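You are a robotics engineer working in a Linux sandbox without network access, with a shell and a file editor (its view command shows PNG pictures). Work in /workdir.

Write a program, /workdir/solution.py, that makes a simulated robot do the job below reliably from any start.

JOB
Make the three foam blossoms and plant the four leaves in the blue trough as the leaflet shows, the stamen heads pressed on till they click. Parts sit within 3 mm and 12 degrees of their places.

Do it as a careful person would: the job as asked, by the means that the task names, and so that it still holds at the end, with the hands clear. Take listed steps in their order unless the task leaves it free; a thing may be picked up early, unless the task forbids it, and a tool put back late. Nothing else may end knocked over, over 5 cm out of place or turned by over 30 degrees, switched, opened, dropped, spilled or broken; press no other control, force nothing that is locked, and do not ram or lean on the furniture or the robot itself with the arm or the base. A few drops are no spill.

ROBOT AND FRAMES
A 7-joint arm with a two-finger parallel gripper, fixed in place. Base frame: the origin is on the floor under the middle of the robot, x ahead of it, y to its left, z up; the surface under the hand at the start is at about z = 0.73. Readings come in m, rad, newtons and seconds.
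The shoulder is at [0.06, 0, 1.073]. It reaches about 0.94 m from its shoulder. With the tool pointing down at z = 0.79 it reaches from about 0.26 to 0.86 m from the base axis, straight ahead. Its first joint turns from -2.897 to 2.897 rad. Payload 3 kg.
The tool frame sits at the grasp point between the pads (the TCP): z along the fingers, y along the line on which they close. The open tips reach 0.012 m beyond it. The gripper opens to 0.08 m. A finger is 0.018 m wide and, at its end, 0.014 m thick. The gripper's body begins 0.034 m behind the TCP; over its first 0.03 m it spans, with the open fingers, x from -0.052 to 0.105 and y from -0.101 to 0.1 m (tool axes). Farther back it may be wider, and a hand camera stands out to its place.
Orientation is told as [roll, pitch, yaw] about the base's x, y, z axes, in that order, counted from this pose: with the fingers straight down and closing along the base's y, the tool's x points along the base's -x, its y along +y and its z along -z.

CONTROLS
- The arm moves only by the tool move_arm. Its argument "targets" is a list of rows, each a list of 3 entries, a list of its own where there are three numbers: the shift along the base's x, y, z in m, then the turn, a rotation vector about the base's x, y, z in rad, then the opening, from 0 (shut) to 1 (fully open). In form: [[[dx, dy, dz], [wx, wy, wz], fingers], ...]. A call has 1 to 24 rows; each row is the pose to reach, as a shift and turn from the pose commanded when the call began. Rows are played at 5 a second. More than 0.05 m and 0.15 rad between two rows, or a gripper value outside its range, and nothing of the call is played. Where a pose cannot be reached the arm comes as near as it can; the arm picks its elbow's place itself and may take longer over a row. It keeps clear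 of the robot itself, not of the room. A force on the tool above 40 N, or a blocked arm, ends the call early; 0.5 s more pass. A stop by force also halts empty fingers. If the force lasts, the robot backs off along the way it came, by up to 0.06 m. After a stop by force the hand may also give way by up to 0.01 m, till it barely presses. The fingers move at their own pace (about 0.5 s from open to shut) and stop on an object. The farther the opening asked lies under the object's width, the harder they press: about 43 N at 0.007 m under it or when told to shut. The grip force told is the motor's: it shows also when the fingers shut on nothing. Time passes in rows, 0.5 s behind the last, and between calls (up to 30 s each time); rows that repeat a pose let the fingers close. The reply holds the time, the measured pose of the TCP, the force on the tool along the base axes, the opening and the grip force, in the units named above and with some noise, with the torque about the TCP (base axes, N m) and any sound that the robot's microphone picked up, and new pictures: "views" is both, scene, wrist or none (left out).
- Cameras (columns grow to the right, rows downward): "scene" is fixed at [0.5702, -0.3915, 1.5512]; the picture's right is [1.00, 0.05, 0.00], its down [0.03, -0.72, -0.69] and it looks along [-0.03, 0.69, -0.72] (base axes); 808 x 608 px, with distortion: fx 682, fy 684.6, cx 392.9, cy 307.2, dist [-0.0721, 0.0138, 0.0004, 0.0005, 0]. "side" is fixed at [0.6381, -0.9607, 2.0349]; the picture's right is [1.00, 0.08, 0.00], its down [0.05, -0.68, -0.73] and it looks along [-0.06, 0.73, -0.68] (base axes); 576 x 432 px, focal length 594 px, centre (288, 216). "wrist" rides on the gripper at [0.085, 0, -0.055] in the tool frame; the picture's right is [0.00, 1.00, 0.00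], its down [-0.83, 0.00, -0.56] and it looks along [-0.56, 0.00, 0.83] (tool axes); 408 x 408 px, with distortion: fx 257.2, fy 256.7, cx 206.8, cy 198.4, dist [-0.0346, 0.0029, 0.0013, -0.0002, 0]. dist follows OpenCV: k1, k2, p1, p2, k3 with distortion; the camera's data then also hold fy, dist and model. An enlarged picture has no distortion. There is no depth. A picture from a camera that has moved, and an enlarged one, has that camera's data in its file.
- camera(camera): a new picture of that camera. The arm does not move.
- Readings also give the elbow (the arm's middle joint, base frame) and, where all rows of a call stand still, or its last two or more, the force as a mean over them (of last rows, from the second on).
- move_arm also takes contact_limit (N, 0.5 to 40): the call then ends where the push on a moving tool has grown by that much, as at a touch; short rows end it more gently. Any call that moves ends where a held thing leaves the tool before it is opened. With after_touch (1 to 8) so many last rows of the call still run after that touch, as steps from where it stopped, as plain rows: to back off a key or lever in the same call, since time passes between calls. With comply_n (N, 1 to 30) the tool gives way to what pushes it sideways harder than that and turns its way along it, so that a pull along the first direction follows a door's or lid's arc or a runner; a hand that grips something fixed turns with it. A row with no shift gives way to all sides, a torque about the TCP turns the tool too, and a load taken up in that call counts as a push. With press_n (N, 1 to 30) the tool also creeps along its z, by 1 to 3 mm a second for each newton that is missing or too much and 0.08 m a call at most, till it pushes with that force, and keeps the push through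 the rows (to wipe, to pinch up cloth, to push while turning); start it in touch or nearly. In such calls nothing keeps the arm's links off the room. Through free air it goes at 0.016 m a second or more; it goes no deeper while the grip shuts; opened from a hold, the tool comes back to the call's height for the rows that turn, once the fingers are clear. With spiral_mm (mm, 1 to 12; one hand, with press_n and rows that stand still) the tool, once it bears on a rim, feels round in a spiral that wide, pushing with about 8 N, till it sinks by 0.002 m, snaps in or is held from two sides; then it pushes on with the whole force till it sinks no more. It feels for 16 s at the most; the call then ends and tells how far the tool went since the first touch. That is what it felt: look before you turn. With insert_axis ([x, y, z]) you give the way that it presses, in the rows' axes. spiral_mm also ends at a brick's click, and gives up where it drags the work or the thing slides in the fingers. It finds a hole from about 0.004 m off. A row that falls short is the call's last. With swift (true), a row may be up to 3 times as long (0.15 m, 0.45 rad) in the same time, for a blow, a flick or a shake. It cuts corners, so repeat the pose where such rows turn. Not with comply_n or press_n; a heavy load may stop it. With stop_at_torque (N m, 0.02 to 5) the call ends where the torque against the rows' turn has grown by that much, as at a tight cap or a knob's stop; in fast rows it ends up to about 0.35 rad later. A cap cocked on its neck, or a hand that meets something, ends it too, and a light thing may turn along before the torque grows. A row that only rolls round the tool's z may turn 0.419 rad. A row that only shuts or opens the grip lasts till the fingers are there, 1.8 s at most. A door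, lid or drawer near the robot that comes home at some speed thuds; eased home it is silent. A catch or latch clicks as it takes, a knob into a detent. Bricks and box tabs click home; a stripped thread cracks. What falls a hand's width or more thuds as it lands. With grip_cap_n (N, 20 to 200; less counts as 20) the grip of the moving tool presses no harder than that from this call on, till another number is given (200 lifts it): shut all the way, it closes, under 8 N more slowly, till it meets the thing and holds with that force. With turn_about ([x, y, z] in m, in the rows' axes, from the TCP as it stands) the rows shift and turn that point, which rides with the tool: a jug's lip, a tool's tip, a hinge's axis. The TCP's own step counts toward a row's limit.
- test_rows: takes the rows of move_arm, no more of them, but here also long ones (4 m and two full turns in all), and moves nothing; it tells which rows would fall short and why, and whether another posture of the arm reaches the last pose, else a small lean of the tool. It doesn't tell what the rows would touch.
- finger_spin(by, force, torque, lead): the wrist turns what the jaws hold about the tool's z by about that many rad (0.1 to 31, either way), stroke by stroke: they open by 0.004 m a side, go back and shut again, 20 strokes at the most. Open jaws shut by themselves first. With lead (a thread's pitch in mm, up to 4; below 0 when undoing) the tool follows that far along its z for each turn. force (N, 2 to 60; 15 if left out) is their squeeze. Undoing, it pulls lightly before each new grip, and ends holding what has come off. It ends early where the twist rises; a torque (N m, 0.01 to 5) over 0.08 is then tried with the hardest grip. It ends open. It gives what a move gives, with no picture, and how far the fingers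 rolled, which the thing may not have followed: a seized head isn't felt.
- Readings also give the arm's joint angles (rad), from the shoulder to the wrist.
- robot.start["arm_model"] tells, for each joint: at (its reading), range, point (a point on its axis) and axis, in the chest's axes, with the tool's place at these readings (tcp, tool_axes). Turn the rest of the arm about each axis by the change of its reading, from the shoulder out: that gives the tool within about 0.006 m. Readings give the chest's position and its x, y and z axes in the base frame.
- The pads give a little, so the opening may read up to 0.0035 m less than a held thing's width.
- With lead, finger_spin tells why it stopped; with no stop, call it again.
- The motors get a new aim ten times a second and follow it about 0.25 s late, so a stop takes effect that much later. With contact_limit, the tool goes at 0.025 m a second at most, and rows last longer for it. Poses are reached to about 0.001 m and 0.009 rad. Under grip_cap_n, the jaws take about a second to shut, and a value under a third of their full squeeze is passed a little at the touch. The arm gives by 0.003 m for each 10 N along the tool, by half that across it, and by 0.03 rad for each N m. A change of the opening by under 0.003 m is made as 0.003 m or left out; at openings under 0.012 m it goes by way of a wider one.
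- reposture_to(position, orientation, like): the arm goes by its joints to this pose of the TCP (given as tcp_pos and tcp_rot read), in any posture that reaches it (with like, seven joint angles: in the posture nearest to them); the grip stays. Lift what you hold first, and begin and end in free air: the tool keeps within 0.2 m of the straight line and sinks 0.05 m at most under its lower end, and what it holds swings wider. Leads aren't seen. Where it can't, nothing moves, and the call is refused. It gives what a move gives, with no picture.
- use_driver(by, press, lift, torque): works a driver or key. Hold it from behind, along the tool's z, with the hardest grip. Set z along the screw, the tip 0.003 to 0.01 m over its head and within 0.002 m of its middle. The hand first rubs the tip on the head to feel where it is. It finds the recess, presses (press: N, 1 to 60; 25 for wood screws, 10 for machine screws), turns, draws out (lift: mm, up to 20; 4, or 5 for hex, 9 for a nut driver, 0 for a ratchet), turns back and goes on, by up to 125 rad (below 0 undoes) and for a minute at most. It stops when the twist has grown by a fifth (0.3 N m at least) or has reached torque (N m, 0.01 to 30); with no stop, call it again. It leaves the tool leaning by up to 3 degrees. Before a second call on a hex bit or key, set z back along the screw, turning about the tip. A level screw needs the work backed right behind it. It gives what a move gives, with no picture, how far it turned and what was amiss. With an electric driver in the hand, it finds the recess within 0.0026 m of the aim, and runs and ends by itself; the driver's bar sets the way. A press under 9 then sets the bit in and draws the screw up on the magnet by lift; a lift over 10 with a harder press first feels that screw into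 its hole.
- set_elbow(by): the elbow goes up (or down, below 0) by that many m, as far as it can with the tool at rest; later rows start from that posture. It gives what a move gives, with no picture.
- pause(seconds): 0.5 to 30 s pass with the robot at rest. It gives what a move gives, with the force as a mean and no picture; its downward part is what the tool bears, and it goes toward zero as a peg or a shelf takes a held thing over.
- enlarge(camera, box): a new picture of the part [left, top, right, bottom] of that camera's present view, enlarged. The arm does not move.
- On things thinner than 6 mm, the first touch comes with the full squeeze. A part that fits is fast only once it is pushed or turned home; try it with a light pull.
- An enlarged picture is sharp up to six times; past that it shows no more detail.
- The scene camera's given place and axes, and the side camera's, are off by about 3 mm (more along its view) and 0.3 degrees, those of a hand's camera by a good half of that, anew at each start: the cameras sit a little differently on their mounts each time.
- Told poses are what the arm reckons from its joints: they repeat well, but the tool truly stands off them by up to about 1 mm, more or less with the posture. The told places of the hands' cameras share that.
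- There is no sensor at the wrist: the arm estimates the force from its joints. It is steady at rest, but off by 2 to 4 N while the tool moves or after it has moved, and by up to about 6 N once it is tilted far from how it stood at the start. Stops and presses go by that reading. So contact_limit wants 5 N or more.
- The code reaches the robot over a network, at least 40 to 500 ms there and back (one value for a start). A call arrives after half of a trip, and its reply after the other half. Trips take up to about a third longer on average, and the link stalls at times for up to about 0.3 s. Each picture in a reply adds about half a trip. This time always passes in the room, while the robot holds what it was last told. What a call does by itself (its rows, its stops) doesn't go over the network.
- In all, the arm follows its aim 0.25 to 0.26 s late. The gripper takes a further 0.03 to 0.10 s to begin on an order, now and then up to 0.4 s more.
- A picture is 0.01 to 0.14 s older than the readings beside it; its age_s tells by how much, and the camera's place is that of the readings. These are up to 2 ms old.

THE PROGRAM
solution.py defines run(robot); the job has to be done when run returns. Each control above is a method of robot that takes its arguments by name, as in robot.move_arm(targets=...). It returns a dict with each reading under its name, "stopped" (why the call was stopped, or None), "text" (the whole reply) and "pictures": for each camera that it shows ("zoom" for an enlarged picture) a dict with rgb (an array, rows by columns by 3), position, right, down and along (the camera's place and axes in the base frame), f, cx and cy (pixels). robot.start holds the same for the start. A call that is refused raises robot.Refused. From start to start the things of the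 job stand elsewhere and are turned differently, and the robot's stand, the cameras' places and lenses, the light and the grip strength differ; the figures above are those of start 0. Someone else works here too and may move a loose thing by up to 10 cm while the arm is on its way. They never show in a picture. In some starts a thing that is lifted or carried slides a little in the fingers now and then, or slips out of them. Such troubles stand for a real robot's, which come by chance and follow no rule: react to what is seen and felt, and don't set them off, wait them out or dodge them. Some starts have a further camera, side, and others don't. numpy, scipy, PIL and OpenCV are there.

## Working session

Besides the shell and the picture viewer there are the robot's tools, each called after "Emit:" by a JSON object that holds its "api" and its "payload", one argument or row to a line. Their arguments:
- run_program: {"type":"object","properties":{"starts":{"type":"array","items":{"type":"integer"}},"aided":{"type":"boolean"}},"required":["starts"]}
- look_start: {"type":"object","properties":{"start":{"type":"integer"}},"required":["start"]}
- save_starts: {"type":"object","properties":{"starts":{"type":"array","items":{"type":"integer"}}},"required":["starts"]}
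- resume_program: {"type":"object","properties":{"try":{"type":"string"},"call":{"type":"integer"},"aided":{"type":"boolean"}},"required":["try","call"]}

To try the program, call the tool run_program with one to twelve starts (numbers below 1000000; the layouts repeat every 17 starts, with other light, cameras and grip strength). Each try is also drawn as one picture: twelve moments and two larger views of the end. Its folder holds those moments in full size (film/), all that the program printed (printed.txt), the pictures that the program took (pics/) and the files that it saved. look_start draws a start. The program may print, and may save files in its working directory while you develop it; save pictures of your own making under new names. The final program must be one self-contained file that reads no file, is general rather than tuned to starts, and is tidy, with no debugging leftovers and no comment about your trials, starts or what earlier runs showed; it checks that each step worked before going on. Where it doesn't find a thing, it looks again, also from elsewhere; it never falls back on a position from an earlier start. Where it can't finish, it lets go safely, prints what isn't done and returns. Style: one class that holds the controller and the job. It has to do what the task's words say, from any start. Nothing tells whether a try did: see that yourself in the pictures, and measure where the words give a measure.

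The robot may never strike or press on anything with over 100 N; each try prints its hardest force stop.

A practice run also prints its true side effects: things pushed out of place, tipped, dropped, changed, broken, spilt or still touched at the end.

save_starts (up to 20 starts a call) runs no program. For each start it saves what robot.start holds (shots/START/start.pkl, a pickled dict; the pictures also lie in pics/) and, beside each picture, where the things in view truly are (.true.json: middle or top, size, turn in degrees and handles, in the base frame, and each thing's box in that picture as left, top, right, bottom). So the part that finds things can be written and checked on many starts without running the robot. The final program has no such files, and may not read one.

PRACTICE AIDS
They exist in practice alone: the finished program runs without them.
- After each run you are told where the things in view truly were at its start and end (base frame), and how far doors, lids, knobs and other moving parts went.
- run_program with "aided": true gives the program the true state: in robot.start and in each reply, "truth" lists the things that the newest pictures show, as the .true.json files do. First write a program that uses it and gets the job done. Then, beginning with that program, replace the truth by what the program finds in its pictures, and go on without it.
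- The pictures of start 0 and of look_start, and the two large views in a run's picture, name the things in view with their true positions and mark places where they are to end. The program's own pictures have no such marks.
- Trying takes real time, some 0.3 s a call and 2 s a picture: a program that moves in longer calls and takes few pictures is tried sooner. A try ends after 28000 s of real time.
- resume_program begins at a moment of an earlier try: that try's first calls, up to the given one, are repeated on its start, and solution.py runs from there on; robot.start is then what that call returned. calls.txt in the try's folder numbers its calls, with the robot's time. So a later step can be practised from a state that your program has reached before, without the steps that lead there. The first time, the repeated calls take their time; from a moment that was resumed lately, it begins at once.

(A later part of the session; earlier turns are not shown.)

```bash
cd /workdir && cat src/a_geom.py src/b_kit.py src/c_view.py
```

```text
"""Builds the foam blossom kit: leaves, calyxes, petal layers and stamen heads, in the leaflet's order."""
from types import SimpleNamespace as Record

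import cv2
import numpy as np
from scipy.spatial import cKDTree
from scipy.spatial.transform import Rotation

MM = 0.001
UP = np.array([0.0, 0.0, 1.0])


# ---------------------------------------------------------------- poses (4 x 4 matrices)

def unit(v):
    v = np.asarray(v, float)
    return v / np.maximum(np.linalg.norm(v, axis=-1, keepdims=True), 1e-12)


def pose(position=(0, 0, 0), axes=np.eye(3)):
    T = np.eye(4)
    T[:3, :3], T[:3, 3] = axes, position
    return T


def turn(vector):
    return pose(axes=cv2.Rodrigues(np.asarray(vector, float))[0])


def spin(degrees):
    return turn(UP * np.radians(degrees))


def shifted(T, shift):
    return pose(shift) @ T


def nudged(T, step):
    """T shifted by step[:3] and turned about its own origin by step[3:6], in the outer frame."""
    return pose(T[:3, 3] + step[:3], turn(step[3:6])[:3, :3] @ T[:3, :3])


def inverse(T):
    return np.linalg.inv(T)


def apply(T, points):
    return np.asarray(points, float) @ T[:3, :3].T + T[:3, 3]


def rotation_between(A, B):
    return Rotation.from_matrix(B[:3, :3] @ A[:3, :3].T).as_rotvec()


def distance(A, B):
    return float(np.linalg.norm(A[:3, 3] - B[:3, 3]))


def angle(a, b):
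    return float(np.degrees(np.arccos(np.clip(unit(a) @ unit(b), -1, 1))))


def heading(v):
    return float(np.degrees(np.arctan2(v[1], v[0])))


def bearing(degrees):
    return np.array([np.cos(np.radians(degrees)), np.sin(np.radians(degrees)), 0.0])


def wrapped(degrees, period=360.0):
    return (degrees + period / 2) % period - period / 2


def frame(z, x):
    """Axes with the given z, and x as near to the given one as can be."""
    z = unit(z)
    y = unit(np.cross(z, x))
    return np.column_stack([np.cross(y, z), y, z])


# ---------------------------------------------------------------- meshes (built in mm)

def grid_faces(rows, columns, closed):
    i, j = np.meshgrid(np.arange(rows - 1), np.arange(columns - (not closed)), indexing="ij")
    a, b = (i * columns + j).ravel(), (i * columns + (j + 1) % columns).ravel()
    return np.concatenate([np.column_stack([a, b, b + columns]), np.column_stack([a, b + columns, a + columns])])


def surface(points, closed=False):
    points = np.asarray(points, float)
    return points.reshape(-1, 3), grid_faces(*points.shape[:2], closed)


def lathe(profile, at=(0, 0), sides=20):
    """The solid of revolution of (radius, height) pairs."""
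    a = np.linspace(0, 2 * np.pi, sides, endpoint=False)
    rings = [np.column_stack([at[0] + max(r, 0.01) * np.cos(a), at[1] + max(r, 0.01) * np.sin(a), z + 0 * a])
             for r, z in profile]
    return surface(rings, closed=True)


def mesh(pieces, spacing, crease=35):
    """Joins pieces, and lays sample points along all edges that could show as a contour."""
    starts = np.cumsum([0] + [len(v) for v, _ in pieces])
    vertices = np.concatenate([v for v, _ in pieces]) * MM
    faces = np.concatenate([f + s for (_, f), s in zip(pieces, starts)])
    corners = vertices[faces]
    normals = unit(np.cross(corners[:, 1] - corners[:, 0], corners[:, 2] - corners[:, 0]) * 1e9)
    sides = {}
    for index, face in enumerate(faces):
        for k in range(3):
            sides.setdefault(tuple(sorted((face[k], face[k - 1]))), []).append(index)
    ends, beside = np.array(list(sides)), np.array([(f[0], f[-1]) for f in sides.values()])
    bend = np.sum(normals[beside[:, 0]] * normals[beside[:, 1]], 1)
    sharp = (beside[:, 0] == beside[:, 1]) | (bend < np.cos(np.radians(crease)))
    length = np.linalg.norm(vertices[ends[:, 1]] - vertices[ends[:, 0]], axis=1) / MM
    count = np.ceil(length / spacing).astype(int) * (length > 0.1) * (sharp | (bend < 0.99999))
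    edge = np.repeat(np.arange(len(ends)), count)
    share = np.concatenate([(np.arange(n) + 0.5) / n for n in count if n])[:, None]
    first, second = vertices[ends[edge, 0]], vertices[ends[edge, 1]]
    return Record(vertices=vertices, faces=faces, normals=normals, points=first + (second - first) * share,
                  tangents=unit(second - first), beside=beside[edge], sharp=sharp[edge],
                  ends=ends[edge], share=share)


# ---------------------------------------------------------------- the kit (mm)
# The trough's frame: origin in the middle of the soil, x along it to the right, y towards the leaflet.

HOLES = ((-125, -30), (-45, -30), (45, -30), (125, -30))
LEAF_HEADINGS = (-145, -105, -75, -35)
STEMS = ((-95, 22, 30), (0, 22, 48), (95, 22, 30))
PIN_LENGTH = 40.3
LAYERS = ("calyx", "large", "medium", "small")
LAYER_HEADINGS = dict(calyx=0, large=0, medium=36, small=0)
HUBS = dict(calyx=(7.55, 11.8), large=(6.2, 7.2), medium=(6.2, 7.2), small=(6.2, 7.2))
# A blade: its thickness, its cupping, and along its rib the radius, the height and the half width.
BLADES = dict(
    calyx=(0.6, 0.19, [(5.3, 9.7, 3.5), (7.1, 9.8, 4.5), (8.9, 9.7, 4.7), (11.2, 9.4, 4.0), (13.6, 9.0, 2.7),
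                       (15.3, 8.6, 1.5), (16.5, 8.3, 0.6), (17.1, 8.1, 0.1)]),
    large=(0.95, 0.1, [(5.0, 1.3, 2.5), (9.3, 1.3, 6.5), (13.6, 1.8, 8.3), (19.2, 3.2, 10.1), (24.4, 5.8, 10.6),
                       (27.6, 8.7, 8.4), (29.3, 11.1, 5.0), (30.0, 12.3, 0.6)]),
    medium=(0.95, 0.1, [(3.9, 0.9, 2.5), (8.0, 1.2, 5.3), (12.0, 1.9, 7.0), (17.1, 3.7, 8.8), (21.4, 6.9, 8.8),
                        (23.7, 10.3, 6.7), (24.5, 12.9, 4.1), (24.6, 14.2, 0.6)]),
    small=(0.95, 0.12, [(3.6, 1.1, 2.0), (7.2, 1.1, 4.3), (10.8, 2.0, 5.8), (15.0, 4.5, 7.3), (18.1, 8.2, 6.9),
                        (19.6, 11.5, 5.1), (20.0, 14.0, 3.2), (20.1, 15.2, 0.4)]),
    leaf=(0.8, 0.16, [(1.1, 9.5, 2.5), (8.3, 14.1, 9.1), (15.9, 17.8, 12.9), (26.6, 21.6, 13.6), (37.7, 23.8, 10.2),
                      (46.2, 24.4, 5.9), (51.9, 24.2, 2.3), (54.7, 24.0, 0.3)]))


def blade(kind, degrees=0):
    thickness, cupping, stations = BLADES[kind]
    radius, height, half = np.array(stations).T[:, :, None]
    slope = np.arctan2(np.gradient(height, axis=0), np.gradient(radius, axis=0))
    across = np.array([-1, -0.5, 0, 0.5, 1, 1, 0.5, 0, -0.5, -1])
    lift = cupping * half * across ** 2 + np.repeat([0.5, -0.5], 5) * thickness
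    points = np.dstack([radius - np.sin(slope) * lift, half * across, height + np.cos(slope) * lift])
    return surface(apply(spin(degrees), points), closed=True)


def part_mesh(kind):
    if kind == "leaf":
        return mesh([lathe([(0, -16), (1.55, -16), (3, -14), (3, 0), (6, 0), (6, 17), (4, 20), (0, 20)], sides=16),
                     blade(kind)], 1.5)
    if kind == "head":
        return mesh([lathe([(2.2, 1), (3.2, 0), (5.6, 0), (6.1, 0.5), (6.1, 8.2), (5.6, 10.9), (4.9, 10.9),
                            (7.6, 21), (7.2, 22.6), (3.6, 24), (0, 24.7)])], 1.0)
    radius, height = HUBS[kind]
    hub = lathe([(2.18, 0), (radius, 0), (radius, height), (2.18, height), (2.18, 0)])
    return mesh([hub] + [blade(kind, 72 * k) for k in range(5)], 1.5)


def trough_mesh():
    def outline(length, width, radius, z):
        return [(sx * (length - radius) + radius * np.cos(a), sy * (width - radius) + radius * np.sin(a), z)
                for k, (sx, sy) in enumerate([(1, 1), (-1, 1), (-1, -1), (1, -1)])
                for a in (np.linspace(0, 1, 5) + k) * np.pi / 2]
    pieces = [surface([outline(147, 50, 12, -40), outline(147, 50, 12, 0), outline(142.8, 45.8, 7.9, 0)], closed=True),
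              surface([outline(142.8, 45.8, 7.9, -0.01), outline(0.04, 0.04, 0.02, -0.01)], closed=True)]
    pieces += [lathe([(5.25, 0), (3.2, 0)], hole, 16) for hole in HOLES]
    return mesh(pieces + stem_pieces(), 3)


def stem_pieces():
    return [lathe([(2.9, 0), (2.9, z - 5), (5.6, z), (1.75, z), (1.75, z + PIN_LENGTH - 2), (0.4, z + PIN_LENGTH)],
                  (x, y), 12) for x, y, z in STEMS]


MODELS = {kind: part_mesh(kind) for kind in LAYERS + ("leaf", "head")}
MODELS.update(trough=trough_mesh(), stems=mesh(stem_pieces(), 1))


# ---------------------------------------------------------------- pictures

def make_view(picture):
    """A picture as a pinhole view, with its colours in Lab."""
    rgb = np.ascontiguousarray(picture["rgb"])
    focal = np.array([picture["f"], picture.get("fy", picture["f"])], float)
    centre = np.array([picture["cx"], picture["cy"]], float) - 0.5
    if "dist" in picture:
        matrix = np.array([[focal[0], 0, centre[0]], [0, focal[1], centre[1]], [0, 0, 1]])
        maps = cv2.initUndistortRectifyMap(matrix, np.array(picture["dist"], float), None, matrix,
                                           rgb.shape[1::-1], cv2.CV_32FC1)
        rgb = cv2.remap(rgb, *maps, cv2.INTER_CUBIC, borderMode=cv2.BORDER_REPLICATE)
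    axes = Rotation.from_matrix(np.column_stack([picture[k] for k in ("right", "down", "along")])).as_matrix()
    told = pose(picture["position"], axes)
    lab = cv2.cvtColor(cv2.GaussianBlur(rgb.astype(np.float32) / 255, (0, 0), 0.7), cv2.COLOR_RGB2Lab)
    return Record(rgb=rgb, lab=lab, focal=focal, centre=centre, told=told, eye=told, size=np.array(rgb.shape[1::-1]),
                  screens=[])


def pixels(view, points, eye=None):
    eye = view.eye if eye is None else eye
    local = (np.asarray(points, float) - eye[:3, 3]) @ eye[:3, :3]
    return local[..., :2] / np.maximum(local[..., 2:], 1e-3) * view.focal + view.centre


def rays(view, uv):
    flat = (np.asarray(uv, float) - view.centre) / view.focal
    return unit(np.concatenate([flat, np.ones_like(flat[..., :1])], -1) @ view.eye[:3, :3].T)


def at_height(view, uv, z):
    ray = rays(view, uv)
    return view.eye[:3, 3] + ray * (z - view.eye[2, 3]) / np.minimum(ray[..., 2:], -1e-3)


def sample(image, uv):
    flat = np.asarray(uv, np.float32).reshape(-1, 2)
    padded = np.resize(flat, (len(flat) // 512 + 1, 512, 2))
    values = cv2.remap(image, padded, None, cv2.INTER_LINEAR, borderMode=cv2.BORDER_REPLICATE)
    return values.reshape(-1, *image.shape[2:])[:len(flat)].reshape(*np.shape(uv)[:-1], *image.shape[2:])


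def in_picture(view, uv, margin=2):
    return np.all((uv >= margin) & (uv <= view.size - 1 - margin), -1)


def in_sight(view, points):
    """Whether each point lies in the picture, with none of the view's screens (a pose and boxes) before it."""
    seen = in_picture(view, pixels(view, points))
    for T, solids in view.screens:
        seen &= ~screened(apply(inverse(T), view.eye[:3, 3]), apply(inverse(T), points), solids)
    return seen


def silhouette(view, model, T):
    mask = np.zeros(view.rgb.shape[:2], np.uint8)
    uv = np.clip(pixels(view, apply(T, model.vertices)), -2000, 3000)
    for triangle in np.round(uv[model.faces] * 8).astype(np.int32):
        cv2.fillConvexPoly(mask, triangle, 1, shift=3)
    return mask


def contour(view, model, T):
    """The model's sample points that show as edges: their numbers, pixels and normals in the picture."""
    eye = apply(inverse(T), view.eye[:3, 3])
    corners = model.vertices[model.faces] - eye
    facing = np.sum(model.normals * corners[:, 0], 1) < 0
    index = np.flatnonzero(model.sharp | (facing[model.beside[:, 0]] != facing[model.beside[:, 1]]))
    points = apply(T, model.points[index])
    uv, keep = pixels(view, points), in_sight(view, points)
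    index, uv = index[keep], uv[keep]
    sight = model.points[index] - eye
    walls = np.cross(corners, np.roll(corners, 1, 1))
    volume = np.sum(walls[:, 0] * corners[:, 1], 1)
    weights = np.einsum("pk,fck->cpf", sight, walls / np.where(np.abs(volume) < 1e-18, 1e-18, volume)[:, None, None],
                        optimize=True)
    nearer = 1 + 0.5 * MM / np.linalg.norm(sight, axis=1, keepdims=True)
    hidden = np.any((weights.min(0) > 1e-4) & (weights.sum(0) > nearer), 1)
    index, uv = index[~hidden], uv[~hidden]
    along = unit(pixels(view, apply(T, model.points[index] + model.tangents[index] * 1e-4)) - uv)
    return index, uv, np.column_stack([along[:, 1], -along[:, 0]])


def nearest_edges(view, uv, normals, reach):
    """How far along each normal the best colour edge lies (pixels), and how strong it is."""
    reach = int(np.ceil(reach))
    steps = np.arange(-reach - 2, reach + 3)
    line = uv[:, None] + steps[None, :, None] * normals[:, None]
    side = normals[:, None, ::-1] * [1.2, -1.2]
    colours = (sample(view.lab, line - side) + sample(view.lab, line) + sample(view.lab, line + side)) / 3
    slope = np.linalg.norm((colours[:, 2:] - colours[:, :-2]) * [0.7, 1, 1], axis=2)
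    middle = slope[:, 1:-1]
    peaks = (middle >= slope[:, :-2]) & (middle >= slope[:, 2:])
    merit = peaks * np.sqrt(middle) * np.exp(-0.5 * (steps[2:-2] / (0.6 * reach)) ** 2)
    best, rows = merit.argmax(1), np.arange(len(uv))
    before, peak, after = slope[rows, best], slope[rows, best + 1], slope[rows, best + 2]
    fraction = 0.5 * (before - after) / np.minimum(before - 2 * peak + after, -1e-6)
    return best - reach + np.clip(fraction, -0.5, 0.5), peak * peaks[rows, best]
```

```bash
cd /workdir && cat src/d_fit.py src/e_find.py src/f_arm.py
```

```text
# ---------------------------------------------------------------- fitting models to pictures

def squashed(T, axis, share):
    """T with the thing squeezed by that share along the axis, about its own origin."""
    return pose(T[:3, 3], (np.eye(3) - share * np.outer(axis, axis)) @ T[:3, :3])


def edge_equations(view, model, T, reach):
    """For each edge point seen: the point, its pixel's gradient, the miss in pixels and a weight."""
    index, uv, normals = contour(view, model, T)
    points = apply(T, model.points[index])
    if not len(index):
        return points, points, np.zeros(0), np.zeros(0), 1.0
    local = apply(inverse(view.eye), points)
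    scaled = normals * view.focal / local[:, 2:]
    gradient = np.column_stack([scaled, -np.sum(scaled * local[:, :2], 1) / local[:, 2]]) @ view.eye[:3, :3].T
    reach = max(2.0, reach * view.focal[0] / np.median(local[:, 2]))
    miss, strength = nearest_edges(view, uv, normals, reach)
    return points, gradient, miss, np.clip((strength - 1) / 8, 0, 1), reach


def robust_step(jacobian, miss, weight, scale, stiffness, offset):
    """Least squares that discounts stray edges, with a pull of offset + step towards nil."""
    step = np.zeros(jacobian.shape[1])
    for widen in (4, 2, 1.4, 1, 1, 1):
        trust = jacobian.T * (weight / (1 + ((miss - jacobian @ step) / (scale * widen)) ** 2))
        step = np.linalg.solve(trust @ jacobian + np.diag(stiffness), trust @ miss - stiffness * offset)
    return step


def refine(model, T, views, reaches=(3, 2, 1.2, 0.7, 0.5), shift=5.0, tilt=20.0, twist=20.0, axis=UP, squash=0.0,
           squash_doubt=1e-5):
    """Moves the model till its contours lie on the pictures' edges. Doubts and reaches are in mm and degrees."""
    doubt = np.r_[np.ones(3) * shift * MM, np.radians([tilt, tilt, twist]), squash_doubt]
    offset = np.zeros(7)
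    for reach in reaches:
        rows = []
        for view in views:
            points, gradient, miss, weight, span = edge_equations(view, model, squashed(T, axis, squash), reach * MM)
            arm = points - T[:3, 3]
            jacobian = np.column_stack([gradient, np.cross(arm, gradient), -(gradient @ axis) * (arm @ axis)])
            rows.append((jacobian, miss, weight * 0.2, np.full(len(miss), max(0.5, span / 5))))
        step = robust_step(*map(np.concatenate, zip(*rows)), doubt ** -2.0, offset)
        offset += step
        T, squash = nudged(T, step), squash + step[6]
    return Record(pose=T, squash=squash, fit=edge_fit(model, squashed(T, axis, squash), views))


def edge_fit(model, T, views):
    """The share of the model's contour that lies on an edge."""
    hits = []
    for view in views:
        _, _, miss, weight, _ = edge_equations(view, model, T, 0.0)
        hits.append((np.abs(miss) < 1.3) * np.minimum(1, 3 * weight))
    hits = np.concatenate(hits)
    return float(hits.sum() / max(len(hits), 30))


# ---------------------------------------------------------------- finding the trough

def from_above(view, T, bounds, cell):
    """The picture laid on the xy plane of T, within (left, right, near, far); rows run along y."""
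    x, y = np.meshgrid(np.arange(*bounds[:2], cell), np.arange(*bounds[2:], cell))
    points = apply(T, np.dstack([x, y, 0 * x]))
    return sample(view.lab, pixels(view, points)), in_sight(view, points), points


def trough_guesses(view, height, count=4):
    """Poses at which the picture shows a bluish, light rim round darker, browner soil; the best first."""
    cell = 3 * MM
    lab, seen, points = from_above(view, pose(UP * height), (-0.3, 1.2, -1.2, 1.2), cell)
    rim_like = (0.5 * lab[..., 0] - lab[..., 1] - lab[..., 2]) * seen
    x, y = np.meshgrid(*[np.arange(-55, 56) * cell / MM] * 2)
    guesses = []
    for degrees in range(0, 180, 3):
        along, across = np.abs(apply(spin(-degrees), np.dstack([x, y, 0 * x]))[..., :2]).transpose(2, 0, 1)
        out = np.maximum(along - 145, across - 48)
        scores = []
        for side in ((along > across + 97), (along <= across + 97)):
            rim, soil = side & (np.abs(out) < 3), side & (out < -5) & (out > -17)
            scores.append(cv2.filter2D(rim_like, -1, (rim / rim.sum() - soil / soil.sum()).astype(np.float32)))
        score = np.minimum(*scores) + scores[1]
        best = np.unravel_index(score.argmax(), score.shape)
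        guesses.append((score[best], pose(points[best]) @ spin(degrees)))
    guesses.sort(key=lambda guess: -guess[0])
    return [T if T[:2, 1] @ T[:2, 3] > 0 else T @ spin(180) for _, T in guesses[:count]]


def calibrate(views, world, mount, reaches):
    """The trough's pose and the hand camera's true seat, from pictures of the trough."""
    doubt = np.array([30, 30, 30, 0.5, 0.5, 50, 2, 2, 2, 5, 5, 5]) * MM
    offset = np.zeros(12)
    for reach in reaches:
        rows = []
        for view in views:
            view.eye, view.screens = view.told @ mount, view.screens[:1]
            points, gradient, miss, weight, span = edge_equations(view, MODELS["trough"], world, reach * MM)
            axes = view.eye[:3, :3]
            jacobian = np.hstack([gradient, np.cross(points - world[:3, 3], gradient), -gradient @ axes,
                                  -np.cross(points - view.eye[:3, 3], gradient) @ axes])
            rows.append((jacobian, miss, weight * 0.2, np.full(len(miss), max(0.5, span / 5))))
        step = robust_step(*map(np.concatenate, zip(*rows)), doubt ** -2.0, offset)
        offset += step
        world, mount = nudged(world, step[:6]), mount @ nudged(np.eye(4), step[6:])
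    return world, mount, edge_fit(MODELS["trough"], world, views)


# ---------------------------------------------------------------- the arm's joints

def make_arm(start, world):
    """The arm in the given frame; its limits leave out a straight elbow and a hand folded back."""
    model = start["arm_model"]
    chest = inverse(world) @ pose(start["chest position"], np.transpose(start["chest axes"]))
    limits = np.transpose(model["range"]) + [[0.06], [-0.06]]
    limits[0, 1], limits[0, 3], limits[1, 5] = -0.9, 0.66, 2.5
    return Record(at=np.array(model["at"]), limits=limits, points=apply(chest, model["point"]),
                  axes=unit(model["axis"] @ chest[:3, :3].T), ahead=heading(chest[:3, 0]),
                  tool=chest @ pose(model["tcp"], np.transpose(model["tool_axes"])))


def forward(arm, postures):
    """For each posture: the tool's pose, and a point and the axis of each joint."""
    chain = np.tile(np.eye(4), (len(postures), 1, 1))
    points, axes = np.zeros((2, len(postures), 7, 3))
    for k, angles in enumerate((postures - arm.at).T[:, :, None, None]):
        points[:, k] = chain[:, :3, :3] @ arm.points[k] + chain[:, :3, 3]
        axes[:, k] = chain[:, :3, :3] @ arm.axes[k]
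        generator = np.zeros((4, 4))
        generator[:3] = np.column_stack([np.cross(np.eye(3), arm.axes[k]), np.cross(arm.points[k], arm.axes[k])])
        chain = chain @ (np.eye(4) + np.sin(angles) * generator + (1 - np.cos(angles)) * (generator @ generator))
    return chain @ arm.tool, points, axes


def solve(arm, goals, postures, rounds=30, ease=0.15):
    """Postures near the given ones that reach the goals, eased off the joints' ends, and whether they do."""
    low, high = arm.limits
    for k in range(rounds + 1):
        tools, points, axes = forward(arm, postures)
        turns = Rotation.from_matrix(goals[..., :3, :3] @ tools[:, :3, :3].transpose(0, 2, 1)).as_rotvec()
        miss = np.hstack([goals[..., :3, 3] - tools[:, :3, 3], 0.3 * turns])
        if k == rounds:
            return postures, np.linalg.norm(miss, axis=1) < 1.5 * MM
        jacobian = np.concatenate([np.cross(axes, tools[:, None, :3, 3] - points), 0.3 * axes], 2).transpose(0, 2, 1)
        free = np.where((postures <= low) | (postures >= high), 0.1, 1.0)[:, None]
        weighted = (jacobian * free).transpose(0, 2, 1)
        pseudo = weighted @ np.linalg.inv(jacobian @ weighted + 1e-4 * np.eye(6))
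        drift = ease * (k < rounds - 4) * (np.clip(postures, low + 0.6, high - 0.6) - postures)
        step = drift + (pseudo @ (miss - (jacobian @ drift[..., None])[..., 0])[..., None])[..., 0]
        postures = np.clip(postures + step / np.maximum(1, np.abs(step).max(1, keepdims=True) / 0.35), low, high)


def within_reach(arm, tools):
    """A quick test that sorts out poses for which the wrist would be too far from the shoulder."""
    span = tools[:, :3, 3] - 0.207 * tools[:, :3, 2] - arm.points[1]
    along = np.sum(span * tools[:, :3, 2], 1)
    return np.hypot(along, np.linalg.norm(np.cross(span, tools[:, :3, 2]), axis=1) - 0.088) < 0.714


def postures_for(arm, tools, present):
    """For each pose several postures, found from the present one and from some usual ones, and which reach it."""
    usual = np.array([[0, 0.5, 0, 1.7, wrist, 1.0, roll] for wrist in (-1.8, 0, 1.8) for roll in (-2.3, 0.7)])
    seeds = np.tile(np.vstack([present, usual]), (len(tools), 1, 1))
    away = tools[:, :3, 3] - arm.points[0]
    seeds[:, 1:, 0] = np.radians(wrapped(np.degrees(np.arctan2(away[:, 1], away[:, 0])) - arm.ahead))[:, None]
    postures, reached = solve(arm, np.repeat(tools, seeds.shape[1], 0), seeds.reshape(-1, 7))
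    return postures.reshape(seeds.shape), reached.reshape(seeds.shape[:2])


def strain(arm, postures):
    """Nil in an easy posture, and up to about one with a joint at its end."""
    slack = np.minimum(postures - arm.limits[0], arm.limits[1] - postures)
    slack[..., 3] += 0.15
    return np.sum(np.maximum(0, 1 - slack / 0.35) ** 2, -1)
```

```bash
cd /workdir && cat src/g_room.py src/h_parts.py src/p_ctrl.py; cat dev.py dbg.py t1.py b.sh last.sh
```

```text
# ---------------------------------------------------------------- room and hand as boxes (built in mm)

def boxes(*rows):
    """Boxes from rows of x, y and z ranges."""
    return np.array(rows, float).reshape(-1, 3, 2) * MM


def box_gap(points, box):
    gap = -np.inf
    for k in range(3):
        gap = np.maximum(gap, np.maximum(box[k, 0] - points[..., k], points[..., k] - box[k, 1]))
    return gap


def box_corners(box):
    return np.array(np.meshgrid(*box)).reshape(3, -1).T


def chain_points(corners, spacing):
    """Points along a line through the corners."""
    corners = np.array(corners, float)
    return np.concatenate([np.linspace(a, b, int(np.linalg.norm(b - a) / spacing) + 2)
                           for a, b in zip(corners, corners[1:])]) * MM


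def top_edges(box, spacing):
    return chain_points(box_corners(box)[[1, 3, 7, 5, 1]] / MM, spacing)


def screened(eye, points, solids):
    """Whether a box stands between the eye and each point."""
    sight = points - eye
    ends = (solids + [MM, -MM] - eye[..., None, :, None]) / np.where(sight == 0, 1e-9, sight)[..., None, :, None]
    near, far = ends.min(-1).max(-1), ends.max(-1).min(-1)
    return np.any((near < far) & (far > 0) & (near < 1), -1)


# The work place, in the trough's frame.
BENCH, MAT, TROUGH, RACK, CLOTH, WALL = ROOM = boxes(
    (-610, 1500, -252, 450, -800, -46), (-420, 380, -195, 133, -60, -40), (-147, 147, -50, 50, -60, 0),
    (186, 214, -149, 91, -60, -22), (270, 490, 190, 400, -60, 10), (-2000, 2000, 440, 600, -800, 1500))
LEAFLET, LEAFLET_LEAN = boxes((-233, 193, 145, 600, -60, 220))[0], np.tan(np.radians(29))
RACK_HOLES = ((200, -135), (200, -65), (200, 5), (200, 75))
PEGS = ((335, 20), (335, -50), (335, -120))
EDGES = np.concatenate(
    [top_edges(MAT, 8), top_edges(TROUGH, 5), top_edges(RACK, 5), top_edges(CLOTH, 15),
     chain_points([(-233, 145, -46), (-233, 292, 220), (193, 292, 220), (193, 145, -46)], 15)]
    + [chain_points([(x, y, -40), (x, y, -33)], 4) for x, y in PEGS])
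STEM_POINTS = np.concatenate([chain_points([(x + side, y - side, 0), (x - side, y + side, z + PIN_LENGTH)], 4)
                              for x, y, z in STEMS for side in (-2, 2)])
# In the tool's frame: a finger (y counted from its pad), and the rest of the hand.
FINGER = boxes((-8.75, 8.75, 0, 14, -5, 12), (-10, 10, 5, 20, -14, -5), (-11, 11, 10, 26, -34, -14))
PALM = boxes((-23, 23, -102, 102, -60, -34), (-29, 29, -102, 102, -110, -60), (-52, 0, -18, 18, -86, -45),
             (60, 108, -15, 15, -86, -47), (0, 90, -10, 10, -105, -62), (-46, 46, -100, 100, -155, -108))
PALM_MARGIN, ARM_MARGIN, PAD_TIP, PAD_HALF, FULL_OPENING = 5 * MM, 12 * MM, 12 * MM, 8.75 * MM, 80 * MM


def finger_boxes(opening):
    right = FINGER + np.array([0, opening / 2, 0])[:, None]
    left = right.copy()
    left[:, 1] = -right[:, 1, ::-1]
    return np.concatenate([right, left])


def room_gap(points):
    sheared = points - (points[..., 2:] - BENCH[2, 1]) * [0, LEAFLET_LEAN, 0]
    return np.min([box_gap(points, box) for box in ROOM] + [0.85 * box_gap(sheared, LEAFLET)], 0)


def support_height(points):
    """The height of what lies under each point."""
    return np.max([np.where(box_gap(points * [1, 1, 0] + UP * box[2, 0], box) <= 0, box[2, 1], BENCH[2, 1])
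                   for box in (MAT, TROUGH, RACK)], 0)


def carried(tools, points):
    """Points of the tool's frame, for each of the tool's poses."""
    return points @ tools[:, :3, :3].transpose(0, 2, 1) + tools[:, None, :3, 3]


def points_gap(tools, narrow, wide, points):
    """How far the hand keeps from the points, at each pose and any opening from narrow to wide."""
    if not len(points):
        return np.ones(len(tools))
    local = ((points - tools[:, None, :3, 3]) @ tools[:, :3, :3]).astype(np.float32)
    local[..., 1] = np.abs(local[..., 1])
    gaps = [box_gap(local, box).min(1) - PALM_MARGIN for box in PALM]
    narrow, wide = np.reshape(narrow, (-1, 1)) / 2, np.reshape(wide, (-1, 1)) / 2
    local[..., 1] -= np.clip(local[..., 1] - 7 * MM, narrow, wide)
    return np.min(gaps + [box_gap(local, box).min(1) for box in FINGER], 0)


def hand_gap(tools, opening, things):
    """How far the hand keeps from the room and from the points of things, at each pose."""
    spread = np.reshape(opening, (-1, 1, 1)) / 2 * tools[:, None, :3, 1]
    corners = np.concatenate([box_corners(box) for box in FINGER])
    fingers = np.hstack([carried(tools, corners) + spread, carried(tools, corners * [1, -1, 1]) - spread])
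    palm = carried(tools, np.concatenate([box_corners(box) for box in PALM]))
    gap = np.minimum(room_gap(fingers).min(1), room_gap(palm).min(1) - PALM_MARGIN)
    points = np.concatenate([EDGES, things])
    opening = np.broadcast_to(opening, gap.shape)
    for batch in np.array_split(np.flatnonzero(gap > -2 * MM), len(gap) // 40 + 1):
        if len(batch):
            hull = np.hstack([fingers[batch], palm[batch]]).reshape(-1, 3)
            near = points[box_gap(points, np.column_stack([hull.min(0), hull.max(0)])) < 0.03]
            gap[batch] = np.minimum(gap[batch], points_gap(tools[batch], opening[batch], opening[batch], near))
    return gap


def arm_gap(arm, postures, things):
    """How far the forearm and the wrist keep from the room and from the points of things."""
    _, points, axes = forward(arm, postures)
    elbow, wrist, roll = points[:, 3], points[:, 4], points[:, 6]
    balls = np.stack([elbow + (wrist - elbow) * share for share in (0, 0.25, 0.5, 0.75, 1)]
                     + [wrist + side * 0.065 * axes[:, 5] for side in (-1, 1)]
                     + [roll + side * 0.045 * axes[:, 6] for side in (-1, 0, 1)], 1)
    radii = np.array([90, 75, 70, 70, 62, 55, 55, 55, 60, 52]) * MM
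    nearest = cKDTree(things).query(balls)[0]
    return (np.minimum(room_gap(balls), nearest) - radii).min(1) - ARM_MARGIN


# ---------------------------------------------------------------- telling parts from what they lie on

BACKDROP_TINTS = np.array([(0.2, -0.32), (0.06, 0.03), (0.23, -0.26), (-0.06, 0.04), (0.04, -0.03)])


def backdrop(view):
    """What each pixel would show without the parts: 0 hidden or unknown, 1 wood, 2 mat, 3 soil, 4 trough, 5 floor."""
    uv = np.dstack(np.meshgrid(*[np.arange(0.5, n, 2) for n in view.size]))
    eye, bench, mat, soil = view.eye[:3, 3], *[at_height(view, uv, box[2, 1]) for box in (BENCH, MAT, TROUGH)]
    label = np.where(bench[..., 1] < BENCH[1, 0], 5, 1)
    label[box_gap(mat, MAT) < 1e-6] = 2
    label[screened(eye, bench, ROOM[3:4] + [-MM, MM])] = 1
    label[screened(eye, bench, ROOM[2:3] + [-MM, MM])] = 4
    label[box_gap(soil * [1, 1, 0] - 0.01 * UP, TROUGH) < -4.2 * MM] = 3
    shear = np.array([[1, 0, 0, 0], [0, 1, LEAFLET_LEAN, -LEAFLET_LEAN * BENCH[2, 1]], [0, 0, 1, 0], [0, 0, 0, 1]])
    for T, solids in view.screens[:1] + [(shear, LEAFLET[None]), (np.eye(4), ROOM[4:])]:
        label[screened(apply(inverse(T), eye), apply(inverse(T), bench), solids + [-3 * MM, 3 * MM])] = 0
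    label[np.abs(bench[..., 0] + 0.02) > 0.59] = 0
    return cv2.resize(label.astype(np.uint8), tuple(view.size), interpolation=cv2.INTER_NEAREST)


def tints(view):
    """Red and blue against green, as logarithms: these change little with shade."""
    logs = np.log(cv2.GaussianBlur(view.rgb.astype(np.float32), (0, 0), 0.9) + 6)
    return logs[..., ::2] - logs[..., 1:2]


def foreground(view, known):
    """The pixels that differ from the backdrop, and those of which nothing can be told, as at known things."""
    label, tint, green = backdrop(view), tints(view), view.rgb[..., 1].astype(np.float32)
    grain = np.linalg.norm(at_height(view, view.centre, MAT[2, 1]) - view.eye[:3, 3]) / view.focal[0] / MM
    blind = label == 0
    for model, T in known:
        if in_picture(view, pixels(view, apply(T, model.vertices))).any():
            blind |= cv2.dilate(silhouette(view, model, T), disc(1.5 / grain)) > 0
    odd, borders = np.full(label.shape, 9.0), np.zeros(label.shape)
    for k, usual in enumerate(BACKDROP_TINTS, 1):
        plain = (label == k) & (np.linalg.norm(tint - usual, axis=2) < 0.22) & ~blind
        typical = np.median(np.vstack([tint[plain], np.tile(usual, (200, 1))]), 0)
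        way = typical - usual
        share = np.clip((tint - usual) @ way / (way @ way + 1e-6), 0.6 * (np.linalg.norm(way) < 0.09), 1)
        differs = np.linalg.norm(tint - usual - share[..., None] * way, axis=2)
        if k == 2 and plain.any():
            differs[green > 2.3 * np.median(green[plain])] = 1
        near = cv2.dilate((label == k).astype(np.uint8), disc(2.5 / grain)) > 0
        odd, borders = np.where(near, np.minimum(odd, differs), odd), borders + near
    mask = ((odd > np.where(borders > 1, 0.17, 0.12)) & ~blind).astype(np.uint8)
    mask = cv2.morphologyEx(mask, cv2.MORPH_OPEN, disc(0.7 / grain))
    return cv2.morphologyEx(mask, cv2.MORPH_CLOSE, disc(1.0 / grain)) > 0, blind


def disc(radius):
    return cv2.getStructuringElement(cv2.MORPH_ELLIPSE, (2 * max(1, int(round(radius))) + 1,) * 2)


# ---------------------------------------------------------------- the controller and the job

POINTING_DOWN = pose(axes=np.diag([-1.0, 1.0, -1.0]))
SOIL_HEIGHT = 0.776


class Trouble(Exception):
    """A step that could not be done as planned."""


class Florist:
    """Poses are kept in the trough's frame, which stands at self.world in the robot's base frame."""

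    def __init__(self, robot):
        self.robot = robot
        self.mount = np.eye(4)
        self.set_world(np.eye(4), robot.start)
        self.lens = robot.start["pictures"]["wrist"]
        self.camera = inverse(self.tool) @ make_view(self.lens).told
        self.opening = FULL_OPENING
        self.loose, self.planted, self.held = [], {}, None
        self.random = np.random.default_rng(0)

    # ------------------------------------------------------------ moving

    def set_world(self, world, reply):
        self.world, self.arm = world, make_arm(self.robot.start, world)
        self.note(reply)

    def note(self, reply):
        self.reply, self.posture = reply, np.array(reply["joint angles"])
        told = pose(reply["tcp_pos"], Rotation.from_euler("xyz", reply["tcp_rot"]).as_matrix()) @ POINTING_DOWN
        self.tool = inverse(self.world) @ told

    def move(self, goal, pace=0.04, rest=0, **limits):
        """Goes straight to the goal, at so many metres a row. False if it was stopped by a touch."""
        for _ in range(8):
            shift = self.world[:3, :3] @ (goal[:3, 3] - self.tool[:3, 3])
            roll = self.world[:3, :3] @ rotation_between(self.tool, goal)
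            count = int(max(np.linalg.norm(shift) / pace, np.linalg.norm(roll) / 0.14)) + 1
            shares = np.minimum(np.arange(1, count + rest + 1) / count, 1)[:24]
            rows = [[list(shift * share), list(roll * share), self.opening / FULL_OPENING] for share in shares]
            self.note(self.robot.move_arm(targets=rows, **limits))
            stopped = self.reply["stopped"]
            if stopped and "held thing" not in stopped:
                return False
            if not stopped and shares[-1] == 1:
                break
        if distance(self.tool, goal) > 0.01:
            raise Trouble("a pose is out of reach")
        return True

    def set_fingers(self, opening):
        self.opening = float(np.clip(opening, 0, FULL_OPENING))
        for _ in range(4):
            rows = [[[0, 0, 0], [0, 0, 0], self.opening / FULL_OPENING]] * 4
            self.note(self.robot.move_arm(targets=rows))
            if not self.reply["stopped"]:
                break

    def things(self, but=None):
        """Points of the stems and of all parts that are not in the hand."""
        parts = [part for part in self.loose + list(self.planted.values()) if part is not but and part is not self.held]
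        return np.concatenate([STEM_POINTS] + [part_points(part) for part in parts])

    def path_gap(self, path):
        """The least room along a path of postures, relative to what is wanted there."""
        steps = np.concatenate([np.linspace(a, b, int(np.abs(b - a).max() / 0.025) + 2)
                                for a, b in zip(path, path[1:])])
        tools, things = forward(self.arm, steps)[0], self.things()
        gap = np.minimum(hand_gap(tools, self.opening, things), arm_gap(self.arm, steps, things))
        if self.held:
            load = carried(tools, part_points(self.held, self.held.in_hand)[::3])
            gap = np.minimum(gap, np.minimum(room_gap(load), cKDTree(things).query(load)[0] - 3 * MM).min(1))
        gone = np.r_[0, np.cumsum(np.abs(np.diff(steps, axis=0)).max(1))]
        wanted = np.minimum(0.03, np.minimum(gap[0] + 0.1 * gone, gap[-1] + 0.1 * (gone[-1] - gone)))
        return float((gap - wanted).min())

    def raised(self, posture, height):
        tool = forward(self.arm, posture[None])[0][0]
        inward = unit((self.arm.points[0] - tool[:3, 3]) * [1, 1, 0])
        return solve(self.arm, shifted(tool, (UP + 0.15 * inward) * height), posture[None], 15)[0][0]

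    def route(self, posture):
        routes = []
        for first, second in ((0, 0), (0.04, 0.04), (0.09, 0.03), (0.03, 0.09), (0.1, 0.1), (0.17, 0.17), (0.27, 0.27)):
            via = [self.raised(self.posture, first), self.raised(posture, second)] if first else []
            path = [self.posture] + via + [posture]
            routes.append((self.path_gap(path), path))
            if routes[-1][0] > -3 * MM:
                return path
        gap, path = max(routes, key=lambda route: route[0])
        if gap < -20 * MM:
            raise Trouble("no free way")
        return path

    def travel(self, posture):
        """Goes to the posture through free air, by the joints."""
        path = self.route(posture)
        for a, b in zip(path, path[1:]):
            for step in np.linspace(a, b, int(np.abs(b - a).max() / 1.0) + 2)[1:]:
                goal = self.world @ forward(self.arm, step[None])[0][0] @ POINTING_DOWN
                try:
                    self.note(self.robot.reposture_to(
                        position=list(goal[:3, 3]), like=list(step),
                        orientation=list(Rotation.from_matrix(goal[:3, :3]).as_euler("xyz"))))
                except self.robot.Refused as refusal:
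                    raise Trouble(str(refusal))
                if self.reply["stopped"] and "held thing" not in self.reply["stopped"]:
                    raise Trouble("the arm was stopped on its way")

    def best_postures(self, tools, things):
        """For each pose the easiest posture that reaches it and keeps clear, and its cost."""
        postures, reached = postures_for(self.arm, tools, self.posture)
        clear = arm_gap(self.arm, postures.reshape(-1, 7), things).reshape(reached.shape) > 0
        cost = 0.12 * np.linalg.norm(postures - self.posture, axis=2) + strain(self.arm, postures)
        cost = np.where(reached & clear, cost, np.inf)
        return postures[np.arange(len(tools)), cost.argmin(1)], cost.min(1)

    # ------------------------------------------------------------ looking

    def snap(self, point, radius):
        """An enlarged picture of the hand camera, of so many metres round the point."""
        lens, size = self.lens, len(self.lens["rgb"])
        local = apply(inverse(self.tool @ self.camera), point)
        depth = max(local[2], 0.03)
        half = int(np.clip(radius / depth * lens["f"], size / 12, size / 2))
        u, v = np.clip(local[:2] / depth * lens["f"] + [lens["cx"], lens["cy"]], half, size - half).astype(int).tolist()
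        reply = self.robot.enlarge(camera="wrist", box=[u - half, v - half, u + half, v + half])
        view = make_view(reply["pictures"]["zoom"])
        view.tool = inverse(self.world) @ view.told @ inverse(self.camera)
        view.eye = view.tool @ self.camera @ self.mount
        view.screens = [(view.tool, np.concatenate([finger_boxes(self.reply["grip_width"]), PALM[:1]])),
                        (np.eye(4), ROOM[2:4])]
        return view

    def look(self, point, radius, reach=0.16, earlier=(), steepness=55):
        """Takes the camera to a free place within reach of the point, unlike the earlier views, for a picture."""
        tools = np.array([spin(yaw) @ POINTING_DOWN @ turn([0, pitch, 0]) @ turn([roll, 0, 0])
                          for yaw in range(0, 360, 30) for pitch in (-0.3, 0, 0.3, 0.6) for roll in (-0.4, 0, 0.4)])
        eyes = tools @ self.camera
        tools[:, :3, 3] = point - reach * eyes[:, :3, 2] - eyes[:, :3, 3]
        sights, things = eyes[:, :3, 2], self.things()
        cost = np.maximum(0, steepness - np.degrees(np.arcsin(-sights[:, 2]))) / 20 + self.random.random(len(tools)) / 20
        for view in earlier:
            cost += np.maximum(0, 40 - np.degrees(np.arccos(sights @ unit(point - view.eye[:3, 3]) * 0.999))) / 15
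        for side in ((0.02, 0, 0), (-0.02, 0, 0), (0, 0.02, 0), (0, -0.02, 0)):
            cost += screened(point - reach * sights, point + side, ROOM[2:4]) / 2
        cost += 0.1 * np.arccos(np.clip((np.einsum("nij,ij->n", tools[:, :3, :3], self.tool[:3, :3]) - 1) / 2, -1, 1))
        usable = np.flatnonzero(within_reach(self.arm, tools) & (hand_gap(tools, self.opening, things) > 0.015))
        usable = usable[np.argsort(cost[usable])[:30]]
        if len(usable):
            postures, effort = self.best_postures(tools[usable], things)
            if np.isfinite(effort.min()):
                self.travel(postures[np.argmin(cost[usable] + effort)])
                return self.snap(point, radius)
        if reach > 0.45:
            raise Trouble("no place to look from")
        return self.look(point, radius, reach + 0.05, earlier, steepness)

    def find_trough(self):
        """Finds the trough with the room's cameras, then measures it and the hand camera's seat from near by."""
        for name in ("scene", "side", "wrist"):
            if name not in self.robot.start["pictures"]:
                continue
            view = make_view(self.robot.camera(camera=name)["pictures"][name])
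            fits = [refine(MODELS["trough"], T, [view], (12, 8, 5, 3, 2), shift=20, tilt=0.3, twist=5)
                    for T in trough_guesses(view, SOIL_HEIGHT)]
            best = max(fits, key=lambda fit: fit.fit)
            if best.fit > 0.5 and self.measure_trough(pose(best.pose[:3, 3]) @ spin(heading(best.pose[:3, 0]))):
                return
        raise Trouble("the trough was not found")

    def measure_trough(self, world):
        self.set_world(world, self.reply)
        views = []
        for x, reach, radius in ((0, 0.3, 0.17), (-0.09, 0.2, 0.09), (0.09, 0.2, 0.09), (0.09, 0.2, 0.09),
                                 (0, 0.2, 0.09), (-0.09, 0.2, 0.09)):
            views.append(self.look(np.array([x, 0, 0.02]), radius, reach, views, 50))
            views[-1].screens[0] = (self.world @ views[-1].tool, views[-1].screens[0][1])
            if len(views) == 1:
                self.set_world(calibrate(views, world, self.mount, (15, 10, 6, 3, 2))[0], self.reply)
        world, self.mount, fit = calibrate(views, self.world, self.mount, (5, 3, 2, 1.2, 0.8, 0.5, 0.5))
        self.set_world(world, self.reply)
        return fit > 0.45
import glob,pickle,sys,time,json
import os
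for _f in sorted(glob.glob('/workdir/src/[a-y]_*.py')): exec(compile(open(_f).read(),_f,'exec'))
np.set_printoptions(precision=4,suppress=True,linewidth=170)
from mont import mont
def vfile(path):
    path=path.replace('.png',''); d=json.load(open(path+'.json')); d['rgb']=cv2.imread(path+'.png')[...,::-1]; return make_view(d)
def draw(view,items,scale=1,col=None):
    im=cv2.resize(view.rgb[...,::-1].copy(),None,fx=scale,fy=scale,interpolation=cv2.INTER_CUBIC)
    for k,(m,T) in enumerate(items):
        i,uv,n=contour(view,m,T)
        for u in uv:
            cv2.circle(im,tuple(np.round(((u+.5)*scale-.5)*8).astype(int).tolist()),5,col or [(0,0,255),(255,0,255),(255,128,0)][k%3],-1,cv2.LINE_AA,3)
    return im
def shapefit(build,p0,groups,mount=None,fitmount=False,reaches=(12,8,5,4,3,3),fixed=(),posedof=None,viewshift=0,verbose=True,minstr=2.0,prior=1.0):
    """groups: list of dict(T,views[,run]); build(p)->(pieces,spacing). mount: dict run->6vec"""
    names=[k for k in p0 if k not in fixed]; p=dict(p0); mount={k:np.array(v,float) for k,v in (mount or {0:np.zeros(6)}).items()}; mk=list(mount)
    posedof=posedof or [0,1,2,3,4,5]; nd=len(posedof)
    keys=sorted({getattr(v,'key',0) for g in groups for v in g['views']}); vs={k:np.zeros(3) for k in keys}
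    def eye(v,m,s): return shifted(v.told@nudged(np.eye(4),m[getattr(v,'run',mk[0])]*1e-3),s[getattr(v,'key',0)]*1e-3)
    for reach in reaches:
        pcs,sp=build(p); M=mesh(pcs,sp); obs=[]
        for gi,g in enumerate(groups):
            for v in g['views']:
                v.eye=eye(v,mount,vs); i,uv,n=contour(v,M,g['T'])
                if len(i)<3: continue
                d,s=nearest_edges(v,uv,n,max(2,reach*min(1,v.focal[0]/900))); ok=s>minstr
                obs.append((gi,v,i[ok],n[ok],np.sum(n*uv,1)[ok]+d[ok],np.minimum(1,np.sqrt(s[ok]/10))))
        V0=M.vertices; J=[]
        for k in names:
            q=dict(p); q[k]+=0.01; J.append((np.concatenate([v for v,_ in build(q)[0]])*MM-V0)/0.01)
        J=np.array(J).reshape(len(names),*V0.shape)
        def unpack(x):
            a=len(names); dp=x[:a]; Ts=[]
            for g in groups:
                s=np.zeros(6); s[posedof]=x[a:a+nd]; a+=nd; Ts.append(nudged(g['T'],s*[1e-3,1e-3,1e-3,1e-2,1e-2,1e-2]))
            m=dict(mount); s=dict(vs)
            if fitmount:
                for k in mk: m[k]=mount[k]+x[a:a+6]; a+=6
            if viewshift:
                for k in keys: s[k]=vs[k]+x[a:a+3]; a+=3
            return dp,Ts,m,s
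        def res(x,sep=False):
            dp,Ts,m,s=unpack(x); V=V0+np.tensordot(dp,J,1) if names else V0; P=V[M.ends[:,0]]*(1-M.share)+V[M.ends[:,1]]*M.share
            r=[(np.sum(n*pixels(v,apply(Ts[gi],P[i]),eye(v,m,s)),1)-t)*w for gi,v,i,n,t,w in obs]
            if sep: return r
            r.append(x*0.3*prior)
            if viewshift: r.append(np.concatenate([s[k] for k in keys])/viewshift*1.0)
            return np.concatenate(r)
        nx=len(names)+nd*len(groups)+6*len(mk)*fitmount+3*len(keys)*bool(viewshift)
        x=np.zeros(nx); r=res(x); Jx=np.array([(res(x+1e-3*e)-r)/1e-3 for e in np.eye(nx)]).T; n0=sum(len(o[2]) for o in obs)
        for it in range(15):
            rr=r+Jx@x; w=1/(1+(rr/max(0.5,reach/6))**2); w[n0:]=1
            x=-np.linalg.solve((Jx.T*w)@Jx,(Jx.T*w)@r)
        dp,Ts,m2,s2=unpack(x); rs=res(x,True); mount,vs=m2,s2
        for k,d in zip(names,dp): p[k]+=d
        for g,T in zip(groups,Ts): g['T']=T
        if verbose: print('reach',reach,'med',round(float(np.median(np.abs(np.concatenate(rs)))),3),len(np.concatenate(rs)))
    for g in groups:
        for v in g['views']: v.eye=eye(v,mount,vs)
    return p,mount,vs,mesh(*build(p))
def pr(p): print({k:round(float(v),2) for k,v in p.items()})
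def unpack(d):
    v=Record(**d); v.rgb=cv2.imdecode(d['rgb'],1); v.lab=cv2.cvtColor(cv2.GaussianBlur(v.rgb.astype(np.float32) / 255, (0, 0), 0.7), cv2.COLOR_RGB2Lab); return v
def load(d):
    o=pickle.load(open(d+'/out.pkl','rb')); o['views']=[unpack(v) for v in o['views']]; o['start']=int(d.rstrip('/').split('start')[1]); return o
KIND={'calyx':'calyx','large petal layer':'large','medium petal layer':'medium','small petal layer':'small','leaf pick':'leaf'}
def truth(start,world):
    t=json.load(open(f'/workdir/shots/{start%17}/pics/000_scene.true.json'))['things']
    return [Record(kind=KIND[x['name']],centre=apply(inverse(world),x['centre']),yaw=x['yaw']-heading(world[:3,0]),tilt=x['tilt']) for x in t]


import pickle,sys,time
np.set_printoptions(precision=4,suppress=True,linewidth=170)
_log=open('log.txt','w')
def log(*a): print(*a,file=_log,flush=True)
def desc(T): return 'xyz%s yaw%.1f tilt%.1f'%(np.round(T[:3,3]/MM,1),heading(T[:3,0]),angle(T[:3,2],UP))
def pack(v):
    d=dict(vars(v)); d.pop('lab'); d['rgb']=cv2.imencode('.png',v.rgb)[1]; return d
def run(robot):
    f=Florist(robot); t=time.time(); f.find_trough(); log(desc(f.world),f.mount[:3,3]/MM,rotation_between(np.eye(4),f.mount)/MM,f.reply['time_s'],time.time()-t)
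    vs=[]
    for x,y in [(-.44,.06),(-.44,-.14),(-.25,-.14),(-.25,.06),(0,.09),(-.07,-.14),(.11,-.14),(.24,.08),(.3,-.14),(.43,-.14),(.43,.08)]:
        vs.append(f.look(np.array([x,y,-.035]),0.15,0.27,steepness=80)); log(x,y,f.reply['time_s'],time.time()-t,f.posture,vs[-1].eye[:3,2])
    pickle.dump(dict(world=f.world,mount=f.mount,views=[pack(v) for v in vs]),open('out.pkl','wb'))
cat src/[a-y]_*.py dbg.py ${1:-t1.py} > solution.py
ls -d /workdir/runs/*/ | sort | tail -${1:-1}
```

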